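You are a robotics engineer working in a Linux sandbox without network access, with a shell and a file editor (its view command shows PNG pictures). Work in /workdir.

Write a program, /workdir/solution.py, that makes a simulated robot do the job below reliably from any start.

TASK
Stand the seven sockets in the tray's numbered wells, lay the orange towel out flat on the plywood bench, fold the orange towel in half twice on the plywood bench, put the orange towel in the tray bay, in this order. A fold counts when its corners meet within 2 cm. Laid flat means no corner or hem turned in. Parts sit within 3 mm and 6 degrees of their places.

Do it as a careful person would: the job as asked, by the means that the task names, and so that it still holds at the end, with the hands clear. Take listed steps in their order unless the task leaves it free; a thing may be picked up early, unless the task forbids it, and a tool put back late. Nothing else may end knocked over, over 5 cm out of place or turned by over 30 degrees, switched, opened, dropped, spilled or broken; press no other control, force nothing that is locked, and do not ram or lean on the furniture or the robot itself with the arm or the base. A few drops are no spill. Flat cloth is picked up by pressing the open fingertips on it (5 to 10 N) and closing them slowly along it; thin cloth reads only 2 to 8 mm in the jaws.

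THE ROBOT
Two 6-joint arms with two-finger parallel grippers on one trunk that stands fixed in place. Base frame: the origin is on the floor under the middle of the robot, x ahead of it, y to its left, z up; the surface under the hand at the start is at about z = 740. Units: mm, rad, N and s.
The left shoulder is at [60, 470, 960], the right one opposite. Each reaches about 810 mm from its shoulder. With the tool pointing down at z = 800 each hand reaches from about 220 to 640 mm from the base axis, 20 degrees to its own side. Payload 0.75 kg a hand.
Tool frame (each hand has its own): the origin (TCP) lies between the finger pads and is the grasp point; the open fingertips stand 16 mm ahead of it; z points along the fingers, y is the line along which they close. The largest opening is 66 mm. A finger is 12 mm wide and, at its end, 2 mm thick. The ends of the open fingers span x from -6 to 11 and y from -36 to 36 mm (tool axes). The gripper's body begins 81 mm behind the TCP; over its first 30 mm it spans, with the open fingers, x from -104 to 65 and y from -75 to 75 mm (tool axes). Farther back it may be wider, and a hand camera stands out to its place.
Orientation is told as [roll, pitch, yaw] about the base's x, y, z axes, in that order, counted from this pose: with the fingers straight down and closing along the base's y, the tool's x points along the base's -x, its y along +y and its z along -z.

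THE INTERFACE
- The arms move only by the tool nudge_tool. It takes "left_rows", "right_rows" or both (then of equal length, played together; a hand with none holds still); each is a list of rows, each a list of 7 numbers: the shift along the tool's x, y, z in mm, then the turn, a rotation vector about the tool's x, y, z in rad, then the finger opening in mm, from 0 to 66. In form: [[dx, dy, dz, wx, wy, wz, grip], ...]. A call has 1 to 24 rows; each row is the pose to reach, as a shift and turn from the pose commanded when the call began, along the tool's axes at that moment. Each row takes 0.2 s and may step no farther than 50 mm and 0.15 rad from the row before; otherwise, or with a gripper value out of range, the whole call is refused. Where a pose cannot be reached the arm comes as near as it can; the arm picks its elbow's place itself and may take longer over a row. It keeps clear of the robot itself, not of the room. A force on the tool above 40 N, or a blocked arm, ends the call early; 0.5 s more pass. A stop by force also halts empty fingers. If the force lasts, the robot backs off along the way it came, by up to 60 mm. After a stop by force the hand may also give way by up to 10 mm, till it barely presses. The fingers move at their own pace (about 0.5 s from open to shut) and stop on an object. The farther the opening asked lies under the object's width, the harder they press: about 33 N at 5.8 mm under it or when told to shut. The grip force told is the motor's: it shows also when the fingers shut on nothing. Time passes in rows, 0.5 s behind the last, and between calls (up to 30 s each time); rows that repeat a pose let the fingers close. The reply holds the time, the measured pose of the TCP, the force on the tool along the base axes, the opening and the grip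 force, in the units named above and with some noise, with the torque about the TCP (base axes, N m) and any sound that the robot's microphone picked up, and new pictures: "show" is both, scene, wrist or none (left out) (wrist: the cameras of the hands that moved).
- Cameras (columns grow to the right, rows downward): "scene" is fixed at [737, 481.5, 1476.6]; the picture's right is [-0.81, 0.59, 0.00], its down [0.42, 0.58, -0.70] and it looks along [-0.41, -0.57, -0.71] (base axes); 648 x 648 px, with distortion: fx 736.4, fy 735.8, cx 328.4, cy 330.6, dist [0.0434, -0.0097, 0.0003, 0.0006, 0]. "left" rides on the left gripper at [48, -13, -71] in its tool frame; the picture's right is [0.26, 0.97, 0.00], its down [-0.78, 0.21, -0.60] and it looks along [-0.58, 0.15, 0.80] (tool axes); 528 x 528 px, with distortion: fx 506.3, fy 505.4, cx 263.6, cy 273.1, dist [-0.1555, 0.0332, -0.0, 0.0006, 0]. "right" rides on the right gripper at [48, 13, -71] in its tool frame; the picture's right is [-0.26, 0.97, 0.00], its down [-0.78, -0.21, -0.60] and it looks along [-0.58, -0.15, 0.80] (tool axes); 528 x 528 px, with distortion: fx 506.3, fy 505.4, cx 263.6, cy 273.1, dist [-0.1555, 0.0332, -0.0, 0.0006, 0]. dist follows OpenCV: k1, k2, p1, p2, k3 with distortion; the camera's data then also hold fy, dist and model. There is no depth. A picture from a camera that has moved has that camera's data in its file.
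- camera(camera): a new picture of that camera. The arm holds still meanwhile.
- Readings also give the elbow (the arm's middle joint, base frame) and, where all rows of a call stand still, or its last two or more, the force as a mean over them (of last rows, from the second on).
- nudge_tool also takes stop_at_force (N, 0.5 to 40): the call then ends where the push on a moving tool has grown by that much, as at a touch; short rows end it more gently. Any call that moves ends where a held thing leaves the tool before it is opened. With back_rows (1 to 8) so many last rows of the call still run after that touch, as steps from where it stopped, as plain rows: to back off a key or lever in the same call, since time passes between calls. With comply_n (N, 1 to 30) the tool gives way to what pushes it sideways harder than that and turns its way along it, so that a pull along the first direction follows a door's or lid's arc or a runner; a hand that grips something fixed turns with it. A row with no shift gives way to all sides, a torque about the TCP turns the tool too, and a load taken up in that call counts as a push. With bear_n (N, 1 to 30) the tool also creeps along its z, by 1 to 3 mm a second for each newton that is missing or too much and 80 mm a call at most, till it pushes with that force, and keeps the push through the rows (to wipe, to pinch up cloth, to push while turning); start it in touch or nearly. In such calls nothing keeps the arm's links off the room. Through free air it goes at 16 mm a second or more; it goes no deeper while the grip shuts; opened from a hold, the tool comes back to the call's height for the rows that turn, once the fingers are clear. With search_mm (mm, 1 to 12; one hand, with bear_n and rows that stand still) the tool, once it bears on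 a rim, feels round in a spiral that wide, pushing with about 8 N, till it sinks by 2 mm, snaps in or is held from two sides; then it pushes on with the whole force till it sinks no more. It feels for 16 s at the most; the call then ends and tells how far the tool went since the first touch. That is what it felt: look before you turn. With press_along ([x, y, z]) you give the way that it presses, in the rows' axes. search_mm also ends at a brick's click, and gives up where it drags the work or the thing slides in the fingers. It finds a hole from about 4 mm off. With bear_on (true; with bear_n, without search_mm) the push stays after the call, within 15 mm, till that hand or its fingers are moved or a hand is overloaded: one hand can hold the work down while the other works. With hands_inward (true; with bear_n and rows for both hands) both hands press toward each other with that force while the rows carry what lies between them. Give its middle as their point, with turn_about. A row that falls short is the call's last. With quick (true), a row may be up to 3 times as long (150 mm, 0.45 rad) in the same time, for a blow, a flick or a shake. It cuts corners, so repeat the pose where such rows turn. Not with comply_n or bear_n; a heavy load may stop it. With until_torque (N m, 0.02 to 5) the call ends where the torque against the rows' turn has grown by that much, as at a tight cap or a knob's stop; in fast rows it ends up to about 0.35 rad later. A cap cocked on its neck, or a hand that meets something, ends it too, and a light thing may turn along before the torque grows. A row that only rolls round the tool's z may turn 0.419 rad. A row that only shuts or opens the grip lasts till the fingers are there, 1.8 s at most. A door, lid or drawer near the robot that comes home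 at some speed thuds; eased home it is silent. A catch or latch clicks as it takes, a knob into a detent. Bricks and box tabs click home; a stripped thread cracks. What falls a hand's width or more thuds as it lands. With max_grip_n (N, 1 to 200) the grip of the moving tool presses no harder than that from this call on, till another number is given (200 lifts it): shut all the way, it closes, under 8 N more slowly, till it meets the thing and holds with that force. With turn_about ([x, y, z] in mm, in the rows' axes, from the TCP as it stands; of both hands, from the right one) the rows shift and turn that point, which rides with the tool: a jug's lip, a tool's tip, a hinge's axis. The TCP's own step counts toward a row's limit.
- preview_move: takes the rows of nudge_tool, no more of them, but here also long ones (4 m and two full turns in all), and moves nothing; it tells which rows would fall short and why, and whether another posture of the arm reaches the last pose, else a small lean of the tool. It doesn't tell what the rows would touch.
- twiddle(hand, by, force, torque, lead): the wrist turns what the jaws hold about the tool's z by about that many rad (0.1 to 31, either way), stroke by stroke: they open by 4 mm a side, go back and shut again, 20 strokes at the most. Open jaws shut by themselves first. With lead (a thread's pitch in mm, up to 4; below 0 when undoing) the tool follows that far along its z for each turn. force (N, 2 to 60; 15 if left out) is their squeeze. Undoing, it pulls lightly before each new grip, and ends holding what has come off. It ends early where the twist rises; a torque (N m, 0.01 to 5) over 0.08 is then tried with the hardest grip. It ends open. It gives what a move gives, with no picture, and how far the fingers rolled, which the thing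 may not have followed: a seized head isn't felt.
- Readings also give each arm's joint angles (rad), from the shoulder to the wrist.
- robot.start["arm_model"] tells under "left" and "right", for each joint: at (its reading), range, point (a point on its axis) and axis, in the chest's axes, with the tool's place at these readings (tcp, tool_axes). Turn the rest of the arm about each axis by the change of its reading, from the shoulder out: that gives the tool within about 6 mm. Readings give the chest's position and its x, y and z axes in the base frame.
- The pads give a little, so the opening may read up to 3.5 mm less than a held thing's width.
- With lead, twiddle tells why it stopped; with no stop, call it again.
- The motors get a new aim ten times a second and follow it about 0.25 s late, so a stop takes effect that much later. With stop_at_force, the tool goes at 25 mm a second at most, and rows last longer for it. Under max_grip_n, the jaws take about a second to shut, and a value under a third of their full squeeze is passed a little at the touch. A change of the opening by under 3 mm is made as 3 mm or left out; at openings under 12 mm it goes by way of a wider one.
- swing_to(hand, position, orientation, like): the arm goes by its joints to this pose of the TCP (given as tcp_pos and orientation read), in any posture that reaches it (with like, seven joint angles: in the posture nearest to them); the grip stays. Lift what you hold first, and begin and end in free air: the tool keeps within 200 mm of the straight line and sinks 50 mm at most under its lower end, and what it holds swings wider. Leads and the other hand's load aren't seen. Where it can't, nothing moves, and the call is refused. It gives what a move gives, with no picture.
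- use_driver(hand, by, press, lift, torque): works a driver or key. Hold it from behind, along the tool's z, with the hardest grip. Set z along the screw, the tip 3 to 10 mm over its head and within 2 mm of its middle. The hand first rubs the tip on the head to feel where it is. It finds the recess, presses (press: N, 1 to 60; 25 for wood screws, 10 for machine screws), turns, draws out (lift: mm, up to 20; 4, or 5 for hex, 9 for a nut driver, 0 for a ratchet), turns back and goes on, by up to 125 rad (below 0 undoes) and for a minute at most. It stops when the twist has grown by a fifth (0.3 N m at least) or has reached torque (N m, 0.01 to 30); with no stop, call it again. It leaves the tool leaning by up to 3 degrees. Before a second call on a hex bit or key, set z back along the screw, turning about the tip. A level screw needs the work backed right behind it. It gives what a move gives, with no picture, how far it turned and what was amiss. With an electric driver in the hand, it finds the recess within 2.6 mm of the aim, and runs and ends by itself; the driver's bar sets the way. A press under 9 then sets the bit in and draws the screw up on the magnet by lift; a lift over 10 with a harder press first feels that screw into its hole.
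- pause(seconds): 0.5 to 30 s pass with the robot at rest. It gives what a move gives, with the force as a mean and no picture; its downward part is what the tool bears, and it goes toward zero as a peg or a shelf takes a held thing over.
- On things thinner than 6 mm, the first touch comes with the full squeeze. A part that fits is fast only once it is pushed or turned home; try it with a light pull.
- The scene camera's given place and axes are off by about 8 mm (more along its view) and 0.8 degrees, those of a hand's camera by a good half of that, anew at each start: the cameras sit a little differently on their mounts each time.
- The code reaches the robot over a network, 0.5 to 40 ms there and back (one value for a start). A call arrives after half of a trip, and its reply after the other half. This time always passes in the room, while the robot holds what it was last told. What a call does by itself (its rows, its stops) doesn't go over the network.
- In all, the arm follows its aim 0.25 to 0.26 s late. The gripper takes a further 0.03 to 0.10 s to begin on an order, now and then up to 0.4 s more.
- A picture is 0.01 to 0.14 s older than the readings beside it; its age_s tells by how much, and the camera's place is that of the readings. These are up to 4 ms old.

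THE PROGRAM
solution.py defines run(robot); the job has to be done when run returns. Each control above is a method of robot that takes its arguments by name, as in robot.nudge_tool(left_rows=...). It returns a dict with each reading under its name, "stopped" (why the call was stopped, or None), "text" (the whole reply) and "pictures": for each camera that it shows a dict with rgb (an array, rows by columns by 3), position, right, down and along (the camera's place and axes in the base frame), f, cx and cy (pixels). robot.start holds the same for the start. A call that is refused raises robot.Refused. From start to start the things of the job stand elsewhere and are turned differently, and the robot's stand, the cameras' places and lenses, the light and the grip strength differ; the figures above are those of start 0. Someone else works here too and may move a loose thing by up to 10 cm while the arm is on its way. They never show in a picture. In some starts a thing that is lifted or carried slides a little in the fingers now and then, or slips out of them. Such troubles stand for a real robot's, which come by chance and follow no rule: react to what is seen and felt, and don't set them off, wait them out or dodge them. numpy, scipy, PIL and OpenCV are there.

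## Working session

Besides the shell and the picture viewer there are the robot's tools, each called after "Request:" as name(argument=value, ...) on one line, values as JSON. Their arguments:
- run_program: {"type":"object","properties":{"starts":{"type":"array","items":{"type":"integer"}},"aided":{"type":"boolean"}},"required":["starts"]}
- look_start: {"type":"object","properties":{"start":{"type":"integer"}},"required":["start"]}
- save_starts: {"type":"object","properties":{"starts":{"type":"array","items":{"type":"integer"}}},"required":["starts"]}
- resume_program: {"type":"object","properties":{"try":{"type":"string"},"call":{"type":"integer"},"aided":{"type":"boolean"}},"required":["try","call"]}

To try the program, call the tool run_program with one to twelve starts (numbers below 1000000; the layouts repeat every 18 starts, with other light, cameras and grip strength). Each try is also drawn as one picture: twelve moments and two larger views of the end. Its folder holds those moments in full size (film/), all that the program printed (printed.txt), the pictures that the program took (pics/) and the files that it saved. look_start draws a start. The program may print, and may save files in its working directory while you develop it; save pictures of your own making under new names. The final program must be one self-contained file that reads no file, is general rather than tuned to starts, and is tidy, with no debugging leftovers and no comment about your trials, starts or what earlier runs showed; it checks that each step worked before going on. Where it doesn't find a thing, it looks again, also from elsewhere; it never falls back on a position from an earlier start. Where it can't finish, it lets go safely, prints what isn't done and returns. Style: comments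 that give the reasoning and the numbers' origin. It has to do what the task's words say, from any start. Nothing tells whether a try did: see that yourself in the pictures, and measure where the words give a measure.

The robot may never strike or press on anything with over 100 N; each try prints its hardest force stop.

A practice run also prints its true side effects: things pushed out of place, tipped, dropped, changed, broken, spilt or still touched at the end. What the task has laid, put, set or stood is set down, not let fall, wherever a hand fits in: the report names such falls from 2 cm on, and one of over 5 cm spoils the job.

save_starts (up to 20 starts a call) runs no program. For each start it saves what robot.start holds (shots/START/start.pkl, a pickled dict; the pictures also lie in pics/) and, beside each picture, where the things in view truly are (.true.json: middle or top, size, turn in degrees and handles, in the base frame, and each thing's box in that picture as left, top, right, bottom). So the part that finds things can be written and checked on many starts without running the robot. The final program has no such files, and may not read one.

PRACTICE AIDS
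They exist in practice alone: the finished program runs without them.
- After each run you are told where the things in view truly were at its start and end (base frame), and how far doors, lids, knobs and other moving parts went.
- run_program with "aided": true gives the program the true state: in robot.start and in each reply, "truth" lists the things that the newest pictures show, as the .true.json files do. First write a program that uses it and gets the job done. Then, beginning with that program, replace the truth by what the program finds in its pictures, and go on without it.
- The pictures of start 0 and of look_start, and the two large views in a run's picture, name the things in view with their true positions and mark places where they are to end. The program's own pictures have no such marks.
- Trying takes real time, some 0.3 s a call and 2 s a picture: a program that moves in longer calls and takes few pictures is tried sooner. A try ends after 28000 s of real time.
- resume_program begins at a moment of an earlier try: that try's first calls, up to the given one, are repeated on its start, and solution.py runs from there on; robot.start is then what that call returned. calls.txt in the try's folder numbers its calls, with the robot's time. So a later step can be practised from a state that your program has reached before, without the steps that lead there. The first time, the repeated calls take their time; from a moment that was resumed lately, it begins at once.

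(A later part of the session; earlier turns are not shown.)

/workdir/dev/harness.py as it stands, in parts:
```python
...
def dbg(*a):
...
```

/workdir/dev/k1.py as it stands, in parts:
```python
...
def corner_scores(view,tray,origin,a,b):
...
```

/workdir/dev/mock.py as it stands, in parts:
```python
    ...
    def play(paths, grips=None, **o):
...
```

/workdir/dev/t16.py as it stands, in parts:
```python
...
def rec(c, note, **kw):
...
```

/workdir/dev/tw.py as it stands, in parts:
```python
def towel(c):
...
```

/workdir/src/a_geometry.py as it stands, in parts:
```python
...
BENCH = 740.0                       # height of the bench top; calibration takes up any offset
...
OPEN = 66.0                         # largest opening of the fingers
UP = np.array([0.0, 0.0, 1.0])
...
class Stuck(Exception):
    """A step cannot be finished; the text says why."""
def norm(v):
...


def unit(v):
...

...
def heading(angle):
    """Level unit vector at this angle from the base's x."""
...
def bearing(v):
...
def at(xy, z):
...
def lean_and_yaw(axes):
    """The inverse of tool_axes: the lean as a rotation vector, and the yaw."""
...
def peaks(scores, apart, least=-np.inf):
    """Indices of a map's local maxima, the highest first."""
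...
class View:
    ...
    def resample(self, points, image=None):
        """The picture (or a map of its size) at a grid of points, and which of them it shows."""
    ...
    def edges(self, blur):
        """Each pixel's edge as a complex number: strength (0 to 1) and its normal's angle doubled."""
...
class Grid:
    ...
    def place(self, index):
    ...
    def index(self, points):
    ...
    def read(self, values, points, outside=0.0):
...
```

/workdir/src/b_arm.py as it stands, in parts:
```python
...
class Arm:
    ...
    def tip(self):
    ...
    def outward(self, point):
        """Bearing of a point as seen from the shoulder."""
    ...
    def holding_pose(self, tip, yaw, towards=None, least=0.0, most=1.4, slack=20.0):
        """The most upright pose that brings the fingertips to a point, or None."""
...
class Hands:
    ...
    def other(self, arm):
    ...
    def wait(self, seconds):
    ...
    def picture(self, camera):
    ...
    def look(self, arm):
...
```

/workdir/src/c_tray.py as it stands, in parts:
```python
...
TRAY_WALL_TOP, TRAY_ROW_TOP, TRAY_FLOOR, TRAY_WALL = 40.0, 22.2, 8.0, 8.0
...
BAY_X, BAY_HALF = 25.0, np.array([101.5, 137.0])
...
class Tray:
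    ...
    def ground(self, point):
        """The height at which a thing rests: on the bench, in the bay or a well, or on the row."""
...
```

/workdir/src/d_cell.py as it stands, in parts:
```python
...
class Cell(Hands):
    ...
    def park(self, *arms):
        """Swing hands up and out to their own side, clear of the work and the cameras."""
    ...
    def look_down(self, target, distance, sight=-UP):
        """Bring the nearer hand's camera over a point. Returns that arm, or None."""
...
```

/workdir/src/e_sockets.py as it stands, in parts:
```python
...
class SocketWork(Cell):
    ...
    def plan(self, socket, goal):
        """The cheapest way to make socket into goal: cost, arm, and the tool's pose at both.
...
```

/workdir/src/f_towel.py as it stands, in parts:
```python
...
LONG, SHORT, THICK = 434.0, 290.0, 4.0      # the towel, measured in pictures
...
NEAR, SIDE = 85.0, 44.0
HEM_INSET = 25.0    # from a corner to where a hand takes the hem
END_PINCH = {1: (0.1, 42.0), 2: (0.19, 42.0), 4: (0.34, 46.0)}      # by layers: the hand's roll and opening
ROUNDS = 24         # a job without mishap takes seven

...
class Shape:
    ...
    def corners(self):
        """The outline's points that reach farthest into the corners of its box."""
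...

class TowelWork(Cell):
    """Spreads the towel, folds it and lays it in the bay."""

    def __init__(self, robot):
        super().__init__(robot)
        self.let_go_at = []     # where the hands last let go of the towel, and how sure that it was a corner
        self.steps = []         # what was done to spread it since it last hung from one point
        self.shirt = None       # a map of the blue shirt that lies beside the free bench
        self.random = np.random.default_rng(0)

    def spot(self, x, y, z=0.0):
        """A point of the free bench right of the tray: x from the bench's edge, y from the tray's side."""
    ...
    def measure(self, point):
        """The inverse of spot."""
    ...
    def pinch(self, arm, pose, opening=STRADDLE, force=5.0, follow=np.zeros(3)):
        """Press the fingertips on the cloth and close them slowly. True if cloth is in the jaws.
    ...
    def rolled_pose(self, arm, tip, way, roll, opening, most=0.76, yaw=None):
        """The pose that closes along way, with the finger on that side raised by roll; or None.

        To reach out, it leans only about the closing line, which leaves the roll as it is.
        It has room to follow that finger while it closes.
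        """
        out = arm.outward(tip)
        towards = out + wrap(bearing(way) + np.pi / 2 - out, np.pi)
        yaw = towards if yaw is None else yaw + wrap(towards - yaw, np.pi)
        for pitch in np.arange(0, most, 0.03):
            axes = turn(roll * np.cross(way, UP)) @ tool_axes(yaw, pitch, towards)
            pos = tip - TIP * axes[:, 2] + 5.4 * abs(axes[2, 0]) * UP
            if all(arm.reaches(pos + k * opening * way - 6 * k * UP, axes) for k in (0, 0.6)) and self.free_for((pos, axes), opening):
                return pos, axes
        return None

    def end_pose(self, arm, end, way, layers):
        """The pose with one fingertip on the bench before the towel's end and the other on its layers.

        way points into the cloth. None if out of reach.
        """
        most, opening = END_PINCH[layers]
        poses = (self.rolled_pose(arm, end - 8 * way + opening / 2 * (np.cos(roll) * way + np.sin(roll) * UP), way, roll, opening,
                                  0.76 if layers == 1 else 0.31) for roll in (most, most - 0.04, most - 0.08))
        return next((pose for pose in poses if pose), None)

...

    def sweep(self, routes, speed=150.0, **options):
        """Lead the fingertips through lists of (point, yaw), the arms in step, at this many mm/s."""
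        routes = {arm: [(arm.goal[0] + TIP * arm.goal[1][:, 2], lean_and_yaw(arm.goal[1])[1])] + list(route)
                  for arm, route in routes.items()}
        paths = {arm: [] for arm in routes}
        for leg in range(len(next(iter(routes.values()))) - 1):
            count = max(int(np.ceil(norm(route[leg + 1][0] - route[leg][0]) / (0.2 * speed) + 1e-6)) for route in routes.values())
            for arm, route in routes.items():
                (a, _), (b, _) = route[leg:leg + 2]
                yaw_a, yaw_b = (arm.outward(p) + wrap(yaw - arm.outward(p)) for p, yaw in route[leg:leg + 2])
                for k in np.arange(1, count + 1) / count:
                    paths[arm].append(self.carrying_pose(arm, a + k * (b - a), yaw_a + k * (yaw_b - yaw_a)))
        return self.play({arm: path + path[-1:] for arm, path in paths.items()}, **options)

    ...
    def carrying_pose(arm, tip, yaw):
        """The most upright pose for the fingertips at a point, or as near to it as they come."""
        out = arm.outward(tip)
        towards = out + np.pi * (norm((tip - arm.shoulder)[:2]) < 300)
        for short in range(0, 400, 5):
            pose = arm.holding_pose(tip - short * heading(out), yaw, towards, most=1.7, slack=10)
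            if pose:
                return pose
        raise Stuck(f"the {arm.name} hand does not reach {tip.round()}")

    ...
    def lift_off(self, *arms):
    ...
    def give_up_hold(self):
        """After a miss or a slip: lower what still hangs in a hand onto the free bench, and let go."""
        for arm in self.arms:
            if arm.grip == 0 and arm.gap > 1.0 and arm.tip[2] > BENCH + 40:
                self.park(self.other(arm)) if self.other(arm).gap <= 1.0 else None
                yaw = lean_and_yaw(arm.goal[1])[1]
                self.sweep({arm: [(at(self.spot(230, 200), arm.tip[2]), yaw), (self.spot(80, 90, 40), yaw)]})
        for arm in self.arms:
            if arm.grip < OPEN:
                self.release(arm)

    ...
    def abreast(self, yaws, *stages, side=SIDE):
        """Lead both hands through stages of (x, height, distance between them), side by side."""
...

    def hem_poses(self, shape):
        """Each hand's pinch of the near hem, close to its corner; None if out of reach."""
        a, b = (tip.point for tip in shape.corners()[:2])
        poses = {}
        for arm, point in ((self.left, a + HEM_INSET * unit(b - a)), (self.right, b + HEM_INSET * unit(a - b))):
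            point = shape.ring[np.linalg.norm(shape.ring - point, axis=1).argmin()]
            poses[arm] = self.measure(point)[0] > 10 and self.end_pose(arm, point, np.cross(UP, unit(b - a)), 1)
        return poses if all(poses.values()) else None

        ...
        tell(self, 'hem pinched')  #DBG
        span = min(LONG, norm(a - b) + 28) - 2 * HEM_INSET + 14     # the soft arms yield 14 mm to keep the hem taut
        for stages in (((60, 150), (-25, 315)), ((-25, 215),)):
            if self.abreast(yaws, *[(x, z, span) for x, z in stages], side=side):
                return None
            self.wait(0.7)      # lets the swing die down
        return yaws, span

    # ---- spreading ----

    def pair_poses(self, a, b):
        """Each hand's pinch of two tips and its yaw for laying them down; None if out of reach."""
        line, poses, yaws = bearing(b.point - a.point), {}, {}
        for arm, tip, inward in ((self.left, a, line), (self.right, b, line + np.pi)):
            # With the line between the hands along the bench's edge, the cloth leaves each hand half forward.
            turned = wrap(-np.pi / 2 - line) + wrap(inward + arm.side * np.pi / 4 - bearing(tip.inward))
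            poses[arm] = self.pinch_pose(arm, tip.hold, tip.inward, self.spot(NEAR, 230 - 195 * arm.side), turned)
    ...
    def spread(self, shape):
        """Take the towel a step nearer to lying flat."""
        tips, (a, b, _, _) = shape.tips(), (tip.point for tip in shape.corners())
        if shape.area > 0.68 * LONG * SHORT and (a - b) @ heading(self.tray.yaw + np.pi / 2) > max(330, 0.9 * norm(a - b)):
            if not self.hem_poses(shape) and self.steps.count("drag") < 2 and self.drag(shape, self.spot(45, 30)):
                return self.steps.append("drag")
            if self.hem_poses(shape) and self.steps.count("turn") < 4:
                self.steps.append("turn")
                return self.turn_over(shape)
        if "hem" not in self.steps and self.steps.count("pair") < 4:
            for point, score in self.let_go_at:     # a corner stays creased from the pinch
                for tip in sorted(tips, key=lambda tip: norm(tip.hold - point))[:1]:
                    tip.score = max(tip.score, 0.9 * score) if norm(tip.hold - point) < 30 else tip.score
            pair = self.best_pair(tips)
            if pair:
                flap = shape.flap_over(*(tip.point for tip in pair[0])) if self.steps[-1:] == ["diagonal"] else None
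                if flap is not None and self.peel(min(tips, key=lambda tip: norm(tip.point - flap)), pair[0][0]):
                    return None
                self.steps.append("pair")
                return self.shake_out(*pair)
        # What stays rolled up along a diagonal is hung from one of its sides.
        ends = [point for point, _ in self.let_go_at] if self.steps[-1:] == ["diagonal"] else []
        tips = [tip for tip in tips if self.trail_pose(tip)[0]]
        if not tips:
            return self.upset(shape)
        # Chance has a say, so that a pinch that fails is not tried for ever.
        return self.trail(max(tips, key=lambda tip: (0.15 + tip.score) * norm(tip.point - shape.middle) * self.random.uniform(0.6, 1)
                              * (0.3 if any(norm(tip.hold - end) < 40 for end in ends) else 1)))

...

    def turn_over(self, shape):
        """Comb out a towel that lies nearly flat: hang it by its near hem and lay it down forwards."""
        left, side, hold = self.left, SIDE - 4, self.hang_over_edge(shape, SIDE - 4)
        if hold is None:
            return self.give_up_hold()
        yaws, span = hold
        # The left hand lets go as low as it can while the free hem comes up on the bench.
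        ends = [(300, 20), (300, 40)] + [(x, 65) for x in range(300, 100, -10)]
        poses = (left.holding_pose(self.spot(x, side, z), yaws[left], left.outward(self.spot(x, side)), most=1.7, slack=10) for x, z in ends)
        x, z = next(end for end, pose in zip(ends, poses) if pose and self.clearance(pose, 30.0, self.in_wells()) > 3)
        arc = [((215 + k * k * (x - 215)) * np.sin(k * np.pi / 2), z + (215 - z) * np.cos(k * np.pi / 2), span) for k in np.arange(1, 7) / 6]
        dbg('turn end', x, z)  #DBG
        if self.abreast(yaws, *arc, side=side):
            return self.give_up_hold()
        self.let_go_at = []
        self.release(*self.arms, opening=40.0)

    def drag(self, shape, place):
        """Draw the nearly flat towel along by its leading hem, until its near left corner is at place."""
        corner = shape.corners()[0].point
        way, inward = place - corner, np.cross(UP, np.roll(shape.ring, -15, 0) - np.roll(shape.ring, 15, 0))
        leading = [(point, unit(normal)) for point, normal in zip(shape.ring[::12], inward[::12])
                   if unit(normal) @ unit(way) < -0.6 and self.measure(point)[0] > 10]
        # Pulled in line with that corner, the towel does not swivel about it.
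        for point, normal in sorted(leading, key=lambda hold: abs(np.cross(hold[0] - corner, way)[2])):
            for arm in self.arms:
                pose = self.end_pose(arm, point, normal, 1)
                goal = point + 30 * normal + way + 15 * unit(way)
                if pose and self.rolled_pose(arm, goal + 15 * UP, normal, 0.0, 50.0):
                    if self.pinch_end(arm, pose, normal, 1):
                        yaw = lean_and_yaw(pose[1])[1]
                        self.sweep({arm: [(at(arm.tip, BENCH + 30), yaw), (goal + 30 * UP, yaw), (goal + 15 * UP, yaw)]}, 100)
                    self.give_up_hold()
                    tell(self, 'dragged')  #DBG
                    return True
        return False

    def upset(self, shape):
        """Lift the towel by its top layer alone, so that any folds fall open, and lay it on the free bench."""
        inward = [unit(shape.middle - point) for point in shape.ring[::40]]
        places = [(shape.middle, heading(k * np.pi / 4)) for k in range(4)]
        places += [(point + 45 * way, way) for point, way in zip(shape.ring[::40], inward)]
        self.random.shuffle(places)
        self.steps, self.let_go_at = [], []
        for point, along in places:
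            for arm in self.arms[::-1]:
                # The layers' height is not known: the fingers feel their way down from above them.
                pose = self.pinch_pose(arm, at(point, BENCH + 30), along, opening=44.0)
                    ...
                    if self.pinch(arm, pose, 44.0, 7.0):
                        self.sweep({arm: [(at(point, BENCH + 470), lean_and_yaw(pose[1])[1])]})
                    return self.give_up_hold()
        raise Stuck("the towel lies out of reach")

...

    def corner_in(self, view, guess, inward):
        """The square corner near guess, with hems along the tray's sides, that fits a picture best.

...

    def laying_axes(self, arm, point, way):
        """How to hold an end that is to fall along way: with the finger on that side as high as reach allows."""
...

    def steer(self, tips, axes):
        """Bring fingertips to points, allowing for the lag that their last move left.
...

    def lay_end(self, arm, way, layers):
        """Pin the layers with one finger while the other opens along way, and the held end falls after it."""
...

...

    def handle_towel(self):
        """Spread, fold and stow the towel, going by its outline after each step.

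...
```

View /tmp/o.png

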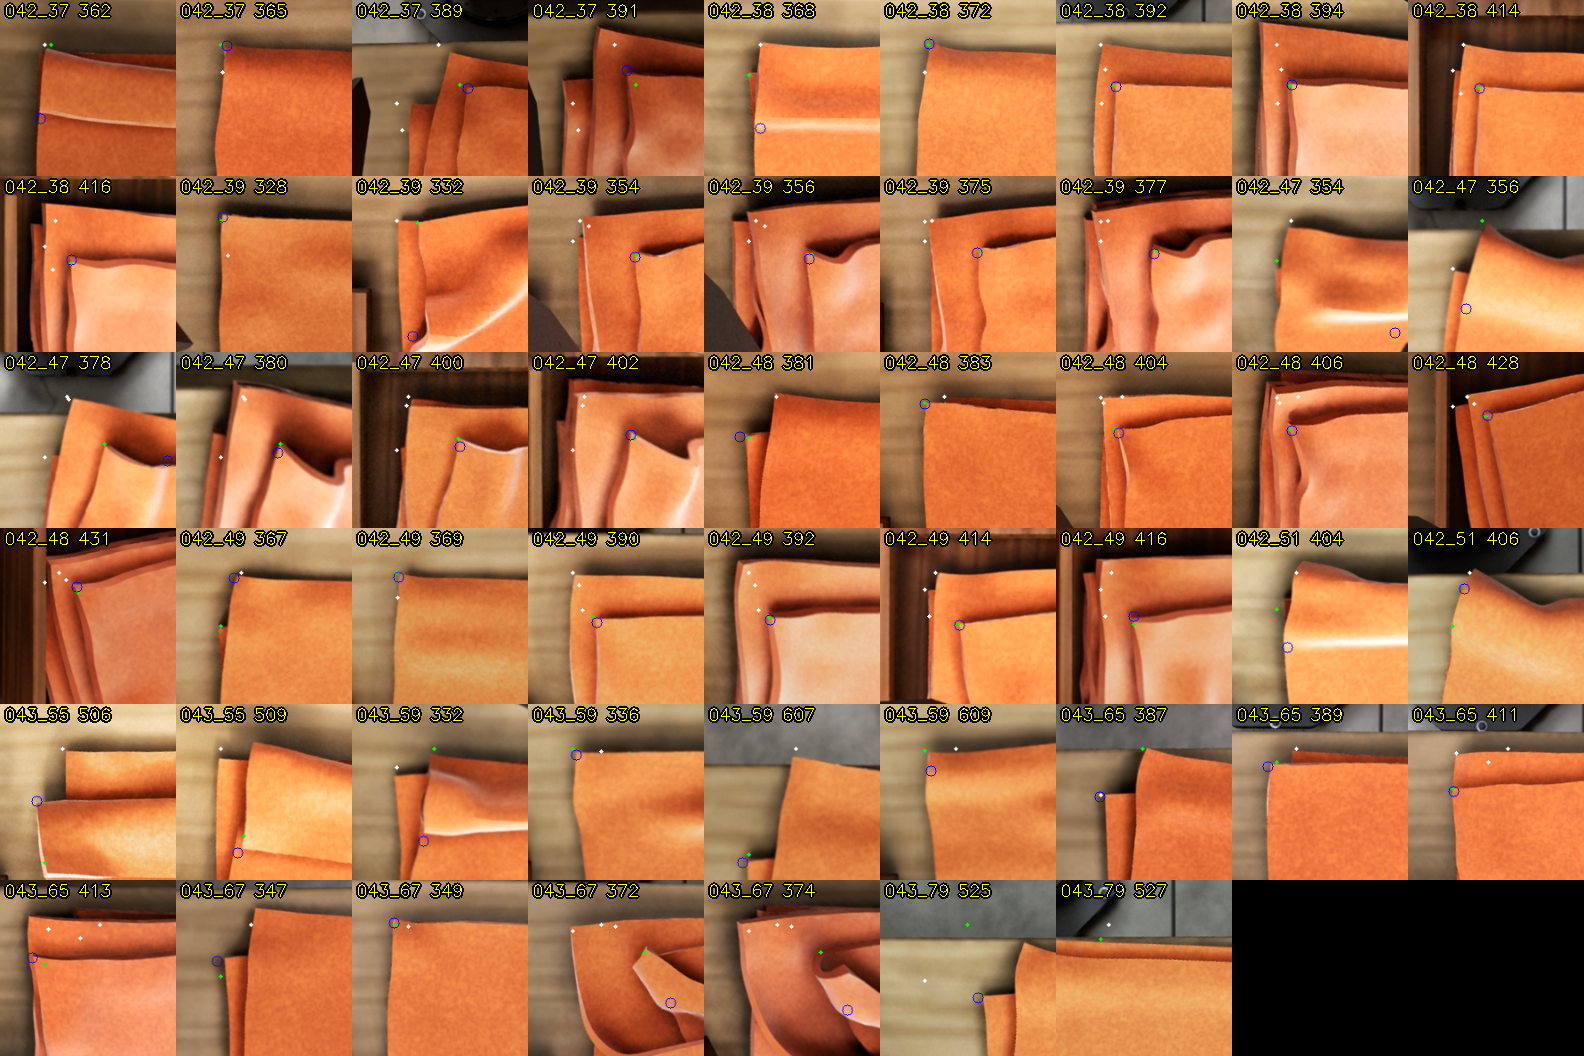

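```bash
cd /workdir; cp -r src src_bak_2215; python3 - <<'E'
p='src/f_towel.py'; s=open(p).read()
def rep(a,b,n=1):
    global s
    assert s.count(a)>=1, a
    s=s.replace(a,b)
def between(a,b,new):
    global s
    i=s.index(a); j=s.index(b,i); s=s[:i]+new+s[j:]
rep('''END_PINCH = {1: (0.1, 42.0), 2: (0.19, 42.0), 4: (0.34, 46.0)}      # by layers: the hand's roll and opening
''','''LAYER = 6.0         # from one layer of the folded towel to the next
# Openings for taking a hem: a wide one copes with waves, a narrow one leaves a short tail that lands where it should.
WIDE, NARROW = 42.0, 27.0
# The upper layer has the shorter way round the second fold, so the first sets it off to the left by half of that.
SET_OFF = 10.0
''')
rep('''class TowelWork(Cell):
''','''def corner_scores(steps_a, steps_b, arm_length):
    """For each point of a map, how well two hems that leave it along the map's axes lie on edges.

    steps_a and steps_b tell where the picture steps up along the first and the second axis. A hem
    may run askew by 0.4 rad, and the worse of the two counts.
    """
    run, arms = np.arange(6, arm_length), []
    for axis, steps in enumerate((steps_a, steps_b)):
        sums = []
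        for slope in np.arange(-0.4, 0.41, 0.05):
            line = np.zeros((2 * arm_length + 1,) * 2, np.float32)
            line[arm_length + np.rint(slope * run).astype(int), arm_length + run] = 1 / len(run)
            sums.append(cv2.filter2D(np.float32(steps), -1, line.T.copy() if axis else line, borderType=cv2.BORDER_CONSTANT) - 0.3 * slope ** 2)
        arms.append(np.max(sums, 0))
    return np.minimum(*arms)


def stacked_corners(view, tray, near, a, b):
    """The top layer's corner (None if unclear), and the one made by the outermost hems of all layers.

    a and b point along the hems into the cloth. An upper hem shows as a sharp step from its bright
    face down into the shade that it casts, and the top corner is the innermost that has two of them.
    """
    way = np.arange(-30, 110, 0.5)
    points = near + way[:, None, None] * a + way[:, None] * b
    light, seen = view.resample(points, np.log(view.rgb[..., :2] + np.float32(15)).mean(2))
    cloth = np.clip(view.resample(points, view.orange(tray))[0] / 0.6, 0, 1)
    rims, hems = [], []
    for axis in (0, 1):
        def slope(values, blur):
            return ndimage.gaussian_filter(values, np.roll((blur, 4), axis), order=np.roll((1, 0), axis))
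        sharp = slope(light, 2) - slope(light, 7)
        rims.append(0.8 * np.tanh(9 * slope(cloth, 2)) * seen)
        hems.append(np.maximum(sharp / (np.abs(sharp) + 0.01) * cloth * seen, rims[-1]))
    outer, scores = corner_scores(*rims, 110), corner_scores(*hems, 70)
    tops = peaks(scores, 4, max(0.45, 0.8 * min(scores.max(), 0.8)))
    dbg("   stack", [(round(float(scores[k]), 2), *(points[k] - near)[:2].round().astype(int).tolist()) for k in peaks(scores, 4, 0.4)[:5]], float(outer.max()))  #DBG
    return points[max(tops, key=sum)] if tops else None, points[np.unravel_index(outer.argmax(), outer.shape)]


class TowelWork(Cell):
''')
between('''    def end_pose(self''','''    def sweep(self''','''    def end_pose(self, arm, end, way, opening, drop, most=0.76):
        """The pose with one fingertip on the cloth and the other, lower by drop, 8 mm before its end.

        way points into the cloth. None if out of reach.
        """
        poses = (self.rolled_pose(arm, end - 8 * way + opening / 2 * (np.cos(roll) * way + np.sin(roll) * UP), way, roll, opening, most)
                 for roll in drop / opening - np.array([0, 0.04, 0.08]))
        return next((pose for pose in poses if pose), None)

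    def pinch_end(self, arm, pose, way, opening, force=10.0):
        """Push the end of the cloth up against the finger that stays on it. True if cloth is in the jaws."""
        return self.pinch(arm, pose, opening, force, pose[1][:, 1] * np.sign(pose[1][:, 1] @ way) * [1, 1, -1])

''')
between('''        out = arm.outward(tip)
        towards = out + np.pi * (norm''','''        raise Stuck(f"the {arm.name} hand does not reach''','''        out, distance = arm.outward(tip), norm((tip - arm.shoulder)[:2])
        towards = out + np.pi * (distance < 300 and tip[2] < BENCH + 200)
        for shift in range(0, 400, 5):      # 450 mm from the shoulder, every height is in reach
            pose = arm.holding_pose(tip + shift * np.sign(450 - distance) * heading(out), yaw, towards, most=1.7, slack=10)
            if pose:
                return pose
''')
between('''        for arm in self.arms:
            if arm.grip == 0 and arm.gap > 1.0 and arm.tip[2] > BENCH + 40:''','''        for arm in self.arms:
            if arm.grip < OPEN:''','''        for arm in self.arms * 3:       # a way that was cut short is taken again
            if arm.grip == 0 and arm.gap > 1.0 and arm.tip[2] > BENCH + 70:
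                self.park(self.other(arm)) if self.other(arm).gap <= 1.0 else None
                yaw = lean_and_yaw(arm.goal[1])[1]
                self.sweep({arm: [(at(self.spot(230, 200), arm.tip[2]), yaw), (self.spot(90, 90, 35), yaw)]})
''')
between('''    def hem_poses(self''','''    # ---- spreading ----''','''    def hem_poses(self, shape, opening=WIDE):
        """Each hand's pinch of the near hem, close to its corner; None if out of reach."""
        a, b = (tip.point for tip in shape.corners()[:2])
        poses = {}
        for arm, point in ((self.left, a + HEM_INSET * unit(b - a)), (self.right, b + HEM_INSET * unit(a - b))):
            point = shape.ring[np.linalg.norm(shape.ring - point, axis=1).argmin()]
            poses[arm] = self.measure(point)[0] > 10 and self.end_pose(arm, point, np.cross(UP, unit(b - a)), opening, 4.0)
        return poses if all(poses.values()) else None

    def take_hem(self, shape, opening):
        """Pinch the near hem by its ends. Returns these, or None."""
        a, b = (tip.point for tip in shape.corners()[:2])
        poses = self.hem_poses(shape, opening)
        return (a, b) if poses and all(self.pinch_end(arm, poses[arm], np.cross(UP, unit(b - a)), opening) for arm in self.arms) else None

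    def hang_over_edge(self, ends, side):
        """Lift the towel by the hem that the hands hold and lower its free hem behind the bench's edge.

        Drawn over that edge, a hem cannot tuck under. Returns the hands' yaws and distance, or None.
        """
        if ends is None:
            return None
        a, b = ends
        yaws = {arm: lean_and_yaw(arm.goal[1])[1] + self.tray.yaw - np.pi / 2 - bearing(b - a) for arm in self.arms}
        span = min(LONG, norm(a - b) + 28) - 2 * HEM_INSET + 14     # the soft arms yield 14 mm to keep the hem taut
        for stages in (((60, 150), (-25, 315)), ((-25, 215),)):
            if self.abreast(yaws, *[(x, z, span) for x, z in stages], side=side):
                return None
            self.wait(0.7)      # lets the swing die down
        return yaws, span

''')
rep('''                return self.turn_over(shape)''','''                return self.turn_over(self.take_hem(shape, WIDE))''')
rep('''    def turn_over(self, shape):
        """Comb out a towel that lies nearly flat: hang it by its near hem and lay it down forwards."""
        left, side, hold = self.left, SIDE - 4, self.hang_over_edge(shape, SIDE - 4)''','''    def turn_over(self, ends):
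        """Comb out a towel that is held by a long hem: hang it up and lay it down forwards."""
        left, side, hold = self.left, SIDE - 4, self.hang_over_edge(ends, SIDE - 4)''')
rep('''pose = self.end_pose(arm, point, normal, 1)''','''pose = self.end_pose(arm, point, normal, WIDE, 4.0)''')
rep('''if self.pinch_end(arm, pose, normal, 1):''','''if self.pinch_end(arm, pose, normal, WIDE):''')
rep('''                        self.sweep({arm: [(at(point, BENCH + 470), lean_and_yaw(pose[1])[1])]})''','''                        yaw, middle = lean_and_yaw(pose[1])[1], self.spot(230, 200)
                        way = [at(point, BENCH + 200), at((2 * point + middle) / 3, BENCH + 470), at(middle, BENCH + 470)]
                        self.sweep({arm: [(place, yaw + arm.outward(place) - arm.outward(point)) for place in way]})''')
between('''    def corner_in(self''','''    def laying_axes(self''','''    def hem_under(self, arm):
        """How far from the bench's edge the lower hem lies, as a hand that holds the upper one sees it."""
        view, xs = self.look(arm), np.arange(-10.0, 110)
        points = np.array([[self.spot(x, self.measure(arm.tip)[1] + arm.side * y, LAYER) for y in range(-10, 30, 2)] for x in xs])
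        orange, seen = view.resample(points, view.orange(self.tray))
        votes = (np.where(orange > 0.3, 1, -1) * seen).sum(1)
        return xs[(np.cumsum(votes[::-1])[::-1] - 0.05 * np.abs(xs - 45)).argmax()]

    def look_at_stack(self, near, a, b, layers):
        """stacked_corners, from a close picture."""
        near = at(near, self.tray.ground(near + 40 * (a + b)) + layers * LAYER)
        arm = self.look_down(near + 25 * (a + b), 240) or self.look_down(near + 25 * (a + b), 330)
        return stacked_corners(self.look(arm), self.tray, near, a, b) if arm else (None, near)

    def strip_corners(self, shape):
        """The left and right corner of the once folded towel's lower layer, and those of its upper one.

        They are measured like spot. Where the upper layer hides a lower hem, that lies where it was
        last seen; where it hides one end, that is a towel's length from the other.
        """
        ahead, leftward = heading(self.tray.yaw), heading(self.tray.yaw + np.pi / 2)
        stacks = [self.look_at_stack(tip.point, ahead, -arm.side * leftward, 2) for arm, tip in zip(self.arms, shape.corners())]
        if any(top is None for top, _ in stacks):
            return None
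        upper, lower = (np.array([self.measure(stack[k])[:2] for stack in stacks]) for k in (0, 1))
        shows = (upper - lower) * [[1, 1], [1, -1]] > 2.5
        self.hems = lower[:, 0] = np.where(shows[:, 0], lower[:, 0], np.maximum(self.hems, lower[:, 0]))
        for k, sign in ((0, 1), (1, -1)):
            if not shows[k, 1]:
                lower[k, 1] = sign * max(sign * lower[k, 1], sign * lower[1 - k, 1] - LONG + 1)
        return lower, upper

''')
between('''    def lay_end(self''','''    def handle_towel(self''','''    def let_fall(self, arms, way, opening):
        """Open the fingers; the one behind stays where it is, and the held end falls along way."""
        grips = np.r_[np.linspace(16, opening, 6), [opening] * 3]
        paths = {arm: [(arm.goal[0] + P.get('follow', 1) * (grip - arm.gap) / 2 * way, arm.goal[1]) for grip in grips] for arm in arms}
        self.play(paths, {arm: grips for arm in arms})
        self.lift_off(*arms)

    def fold_across(self, ends):
        """Halve the width of a towel that is held by a long hem.

        The left hand does not reach the far hem of the flat towel. So the towel is hung from its near
        hem and laid down forwards, and the held half is drawn back over the other. The hands never sink
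        faster than they draw back, or slack would gather and push the hem out when it is let go.
        """
        ahead, hold = heading(self.tray.yaw), self.hang_over_edge(ends, SIDE + 8)
        for stages in (((65, 200), (178, 178), (200, 120)), ((150, 78),)):
            if hold is None or self.abreast(hold[0], *[(x, z, hold[1]) for x, z in stages], side=SIDE + 8):
                return self.give_up_hold()
            self.wait(0.5)
        rec(self, 'f1 drawn')  #DBG
        lanes = np.array([self.measure(arm.tip)[1] for arm in self.arms]) - SET_OFF
        axes = {arm: self.laying_axes(arm, self.spot(100, lane, 12), -ahead) for arm, lane in zip(self.arms, lanes)}
        self.hems = np.array([45.0, 45.0])
        for short, height in ((82, 56), (52, 34), (28, 24), (0, 20)):
            # A hem that lies askew has also swung to one side.
            goals = np.c_[self.hems + NARROW + P['short'] + short, lanes + 0.38 * (self.hems[1] - self.hems[0])]
            if self.steer({arm: self.spot(*goal, height) for arm, goal in zip(self.arms, goals)}, axes):
                return self.give_up_hold()
            if height > 30:
                self.hems = np.array([self.hem_under(arm) for arm in self.arms])
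                dbg('hems', self.hems)  #DBG
        rec(self, 'f1 over', hems=self.hems)  #DBG
        self.let_fall(self.arms, -ahead, NARROW + 8)
        rec(self, 'f1 laid')  #DBG

    def take_upper_hem(self, upper):
        """Pinch the upper layer's hem alone, by its ends. Returns these, or None."""
        a, b = (self.spot(*corner, LAYER) for corner in upper)
        way = np.cross(UP, unit(b - a))
        for arm, corner in zip(self.arms, (a, b)):
            point, how = corner + arm.side * HEM_INSET * unit(b - a), P['how'][arm.name]
            if how[0] == 'tent':
                pose = self.rolled_pose(arm, point + (6 + how[1] / 2) * way + 4 * UP, way, 0.0, how[1])
                ok = pose and self.pinch(arm, pose, how[1], how[2])
            else:
                pose = self.end_pose(arm, point + 3 * UP, way, NARROW, how[1])
                ok = pose and self.pinch_end(arm, pose, way, NARROW, how[2])
            if not ok:
                rec(self, 'al missed', arm=arm.name)  #DBG
                return None
        rec(self, 'al pinched')  #DBG
        return a, b

    def draw_upper(self, upper, shifts):
        """Move the upper layer's corners by these shifts (measured like spot)."""
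        if self.take_upper_hem(upper) is None:
            return self.give_up_hold()
        starts, axes = np.array([self.measure(arm.tip)[:2] for arm in self.arms]), {arm: arm.pose[1] for arm in self.arms}
        # Cloth cannot be pushed: a hem that has to go back is lifted over its fold and drawn up anew.
        stages = [(0, 0.5, 24), (0, 1, 21), (0, 1, 19)]
        if shifts[:, 0].max() > 2:
            stages = [(25, 0.3, 60), (75, 1, 95), (100, 1, 70), (52, 1, 34), (25, 1, 24), (0, 1, 20)]
        for back, part, height in stages:
            if self.steer({arm: self.spot(*goal, height) for arm, goal in zip(self.arms, starts + part * shifts + [back, 0])}, axes):
                return self.give_up_hold()
        rec(self, 'al over', shifts=shifts, starts=starts)  #DBG
        self.let_fall(self.arms, -heading(self.tray.yaw), NARROW + 8)
        rec(self, 'al laid')  #DBG

    def fold_along(self, shape, lower, upper):
        """Lay the right end of the folded strip on its left end.

        It is carried low: hanging high from one point, its sides would curl into a tube.
        """
        arm, (left, right), far = self.right, (self.spot(*corner) for corner in (lower + upper) / 2), shape.corners()[2].point
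        way = unit(left - right)
        across, stagger = np.cross(way, UP), abs(lower[1, 1] - upper[1, 1])
        end = right + P['hold'] * across - stagger / 2 * way
        end = shape.ring[np.linalg.norm(shape.ring - end, axis=1).argmin()]
        opening = max(38.0, stagger + 26)       # the finger that stays must be on both layers
        pose = self.end_pose(arm, end, way, opening, 8.0, 0.31)
        if pose is None or not self.pinch_end(arm, pose, way, opening) or arm.gap < 3.4:     # one layer reads 2.7
            rec(self, 'f2 missed')  #DBG
            return self.give_up_hold()
        rec(self, 'f2 pinched', opening=opening, end=self.measure(end))  #DBG
        hold, yaw = at(arm.tip, BENCH), lean_and_yaw(pose[1])[1]
        goal = left + ((hold - right) @ across - 3) * across - ((hold - right) @ way + P['lead']) * way
        route = [(hold + 25 * way + 55 * UP, yaw), (hold + 55 * way + 70 * UP, yaw), (goal - 90 * way + 70 * UP, yaw)]
        axes = {arm: self.rolled_pose(arm, goal + 22 * UP, way, P['roll'], 8.0, yaw=yaw)}
        axes = {arm: axes[arm][1] if axes[arm] else self.laying_axes(arm, goal + 22 * UP, way)}
        if self.sweep({arm: route}) or any(self.steer({arm: goal - k * way + z * UP}, axes) for k, z in ((50, 52), (22, 38), (0, P['z2']))):
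            return self.give_up_hold()
        rec(self, 'f2 over', goal=self.measure(goal))  #DBG
        self.let_fall([arm], way, opening + 8)
        rec(self, 'f2 laid')  #DBG

    def stow(self, shape):
        """Carry the folded towel into the bay by its open end, which keeps the layers together.

        Where the left hand does not reach that end, the right one takes it and turns it about.
        """
        a, b, c, d = (tip.point for tip in shape.corners())
        way, opening = unit(b + c - a - d), 54.0
        goals = {arm: self.tray.place(BAY_X, 60 * arm.side, TRAY_FLOOR) for arm in self.arms}
        plans = ((arm, part, self.end_pose(arm, a + part * (d - a), way, opening, 16.0, 0.31)) for part in (0.45, 0.4, 0.35, 0.3) for arm in self.arms
                 if arm.holding_pose(goals[arm], 0, arm.outward(goals[arm]), most=0.5))
        arm, part, pose = next((plan for plan in plans if plan[2]), (None,) * 3)
        if pose is None:
            return self.upset(shape)
        if not self.pinch_end(arm, pose, way, opening) or arm.gap < 8:
            rec(self, 'st missed')  #DBG
            return self.give_up_hold()
        rec(self, 'st pinched', part=part)  #DBG
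        goal = goals[arm] + arm.side * (part - 0.5) * (SHORT / 2) * heading(self.tray.yaw)
        hold, yaw, trailing = at(arm.tip, BENCH), lean_and_yaw(pose[1])[1], heading(self.tray.yaw - arm.side * np.pi / 2)
        route = [(hold + 30 * way + 90 * UP, yaw), (hold + 60 * way + 265 * UP, yaw)]
        yaw += bearing(trailing) - bearing(way)
        route += [(goal + 152 * trailing + 255 * UP, yaw)]
        # The fold touches down near the bay's end, and the hand comes down on an arc round it.
        arc = [(goal + k * trailing + z * UP, yaw) for k, z in ((152, 186), (130, 160), (85, 135), (45, 90), (18, 50))]
        if self.sweep({arm: route}) or self.sweep({arm: arc}, 100):
            return self.give_up_hold()
        self.steer({arm: goal + 30 * UP}, {arm: self.laying_axes(arm, goal + 22 * UP, -trailing)})
        rec(self, 'st over')  #DBG
        self.let_fall([arm], -trailing, opening)
        rec(self, 'st laid')  #DBG

''')
rep('''        self.shirt = None       #''','''        self.hems = np.zeros(2)     # how far from the bench's edge the lower layer's corners were last seen
        self.shirt = None       #''')
open(p,'w').write(s)
E
grep -n "follow" src/f_towel.py
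```

```text
264:    def pinch(self, arm, pose, opening=STRADDLE, force=5.0, follow=np.zeros(3)):
267:        The hand moves by follow for each millimetre that a finger closes.
276:            if not self.play({arm: [(pos + k * follow, axes) for k in closed]}, {arm: grips}, **press):
285:        It has room to follow that finger while it closes.
626:        paths = {arm: [(arm.goal[0] + P.get('follow', 1) * (grip - arm.gap) / 2 * way, arm.goal[1]) for grip in grips] for arm in arms}
```

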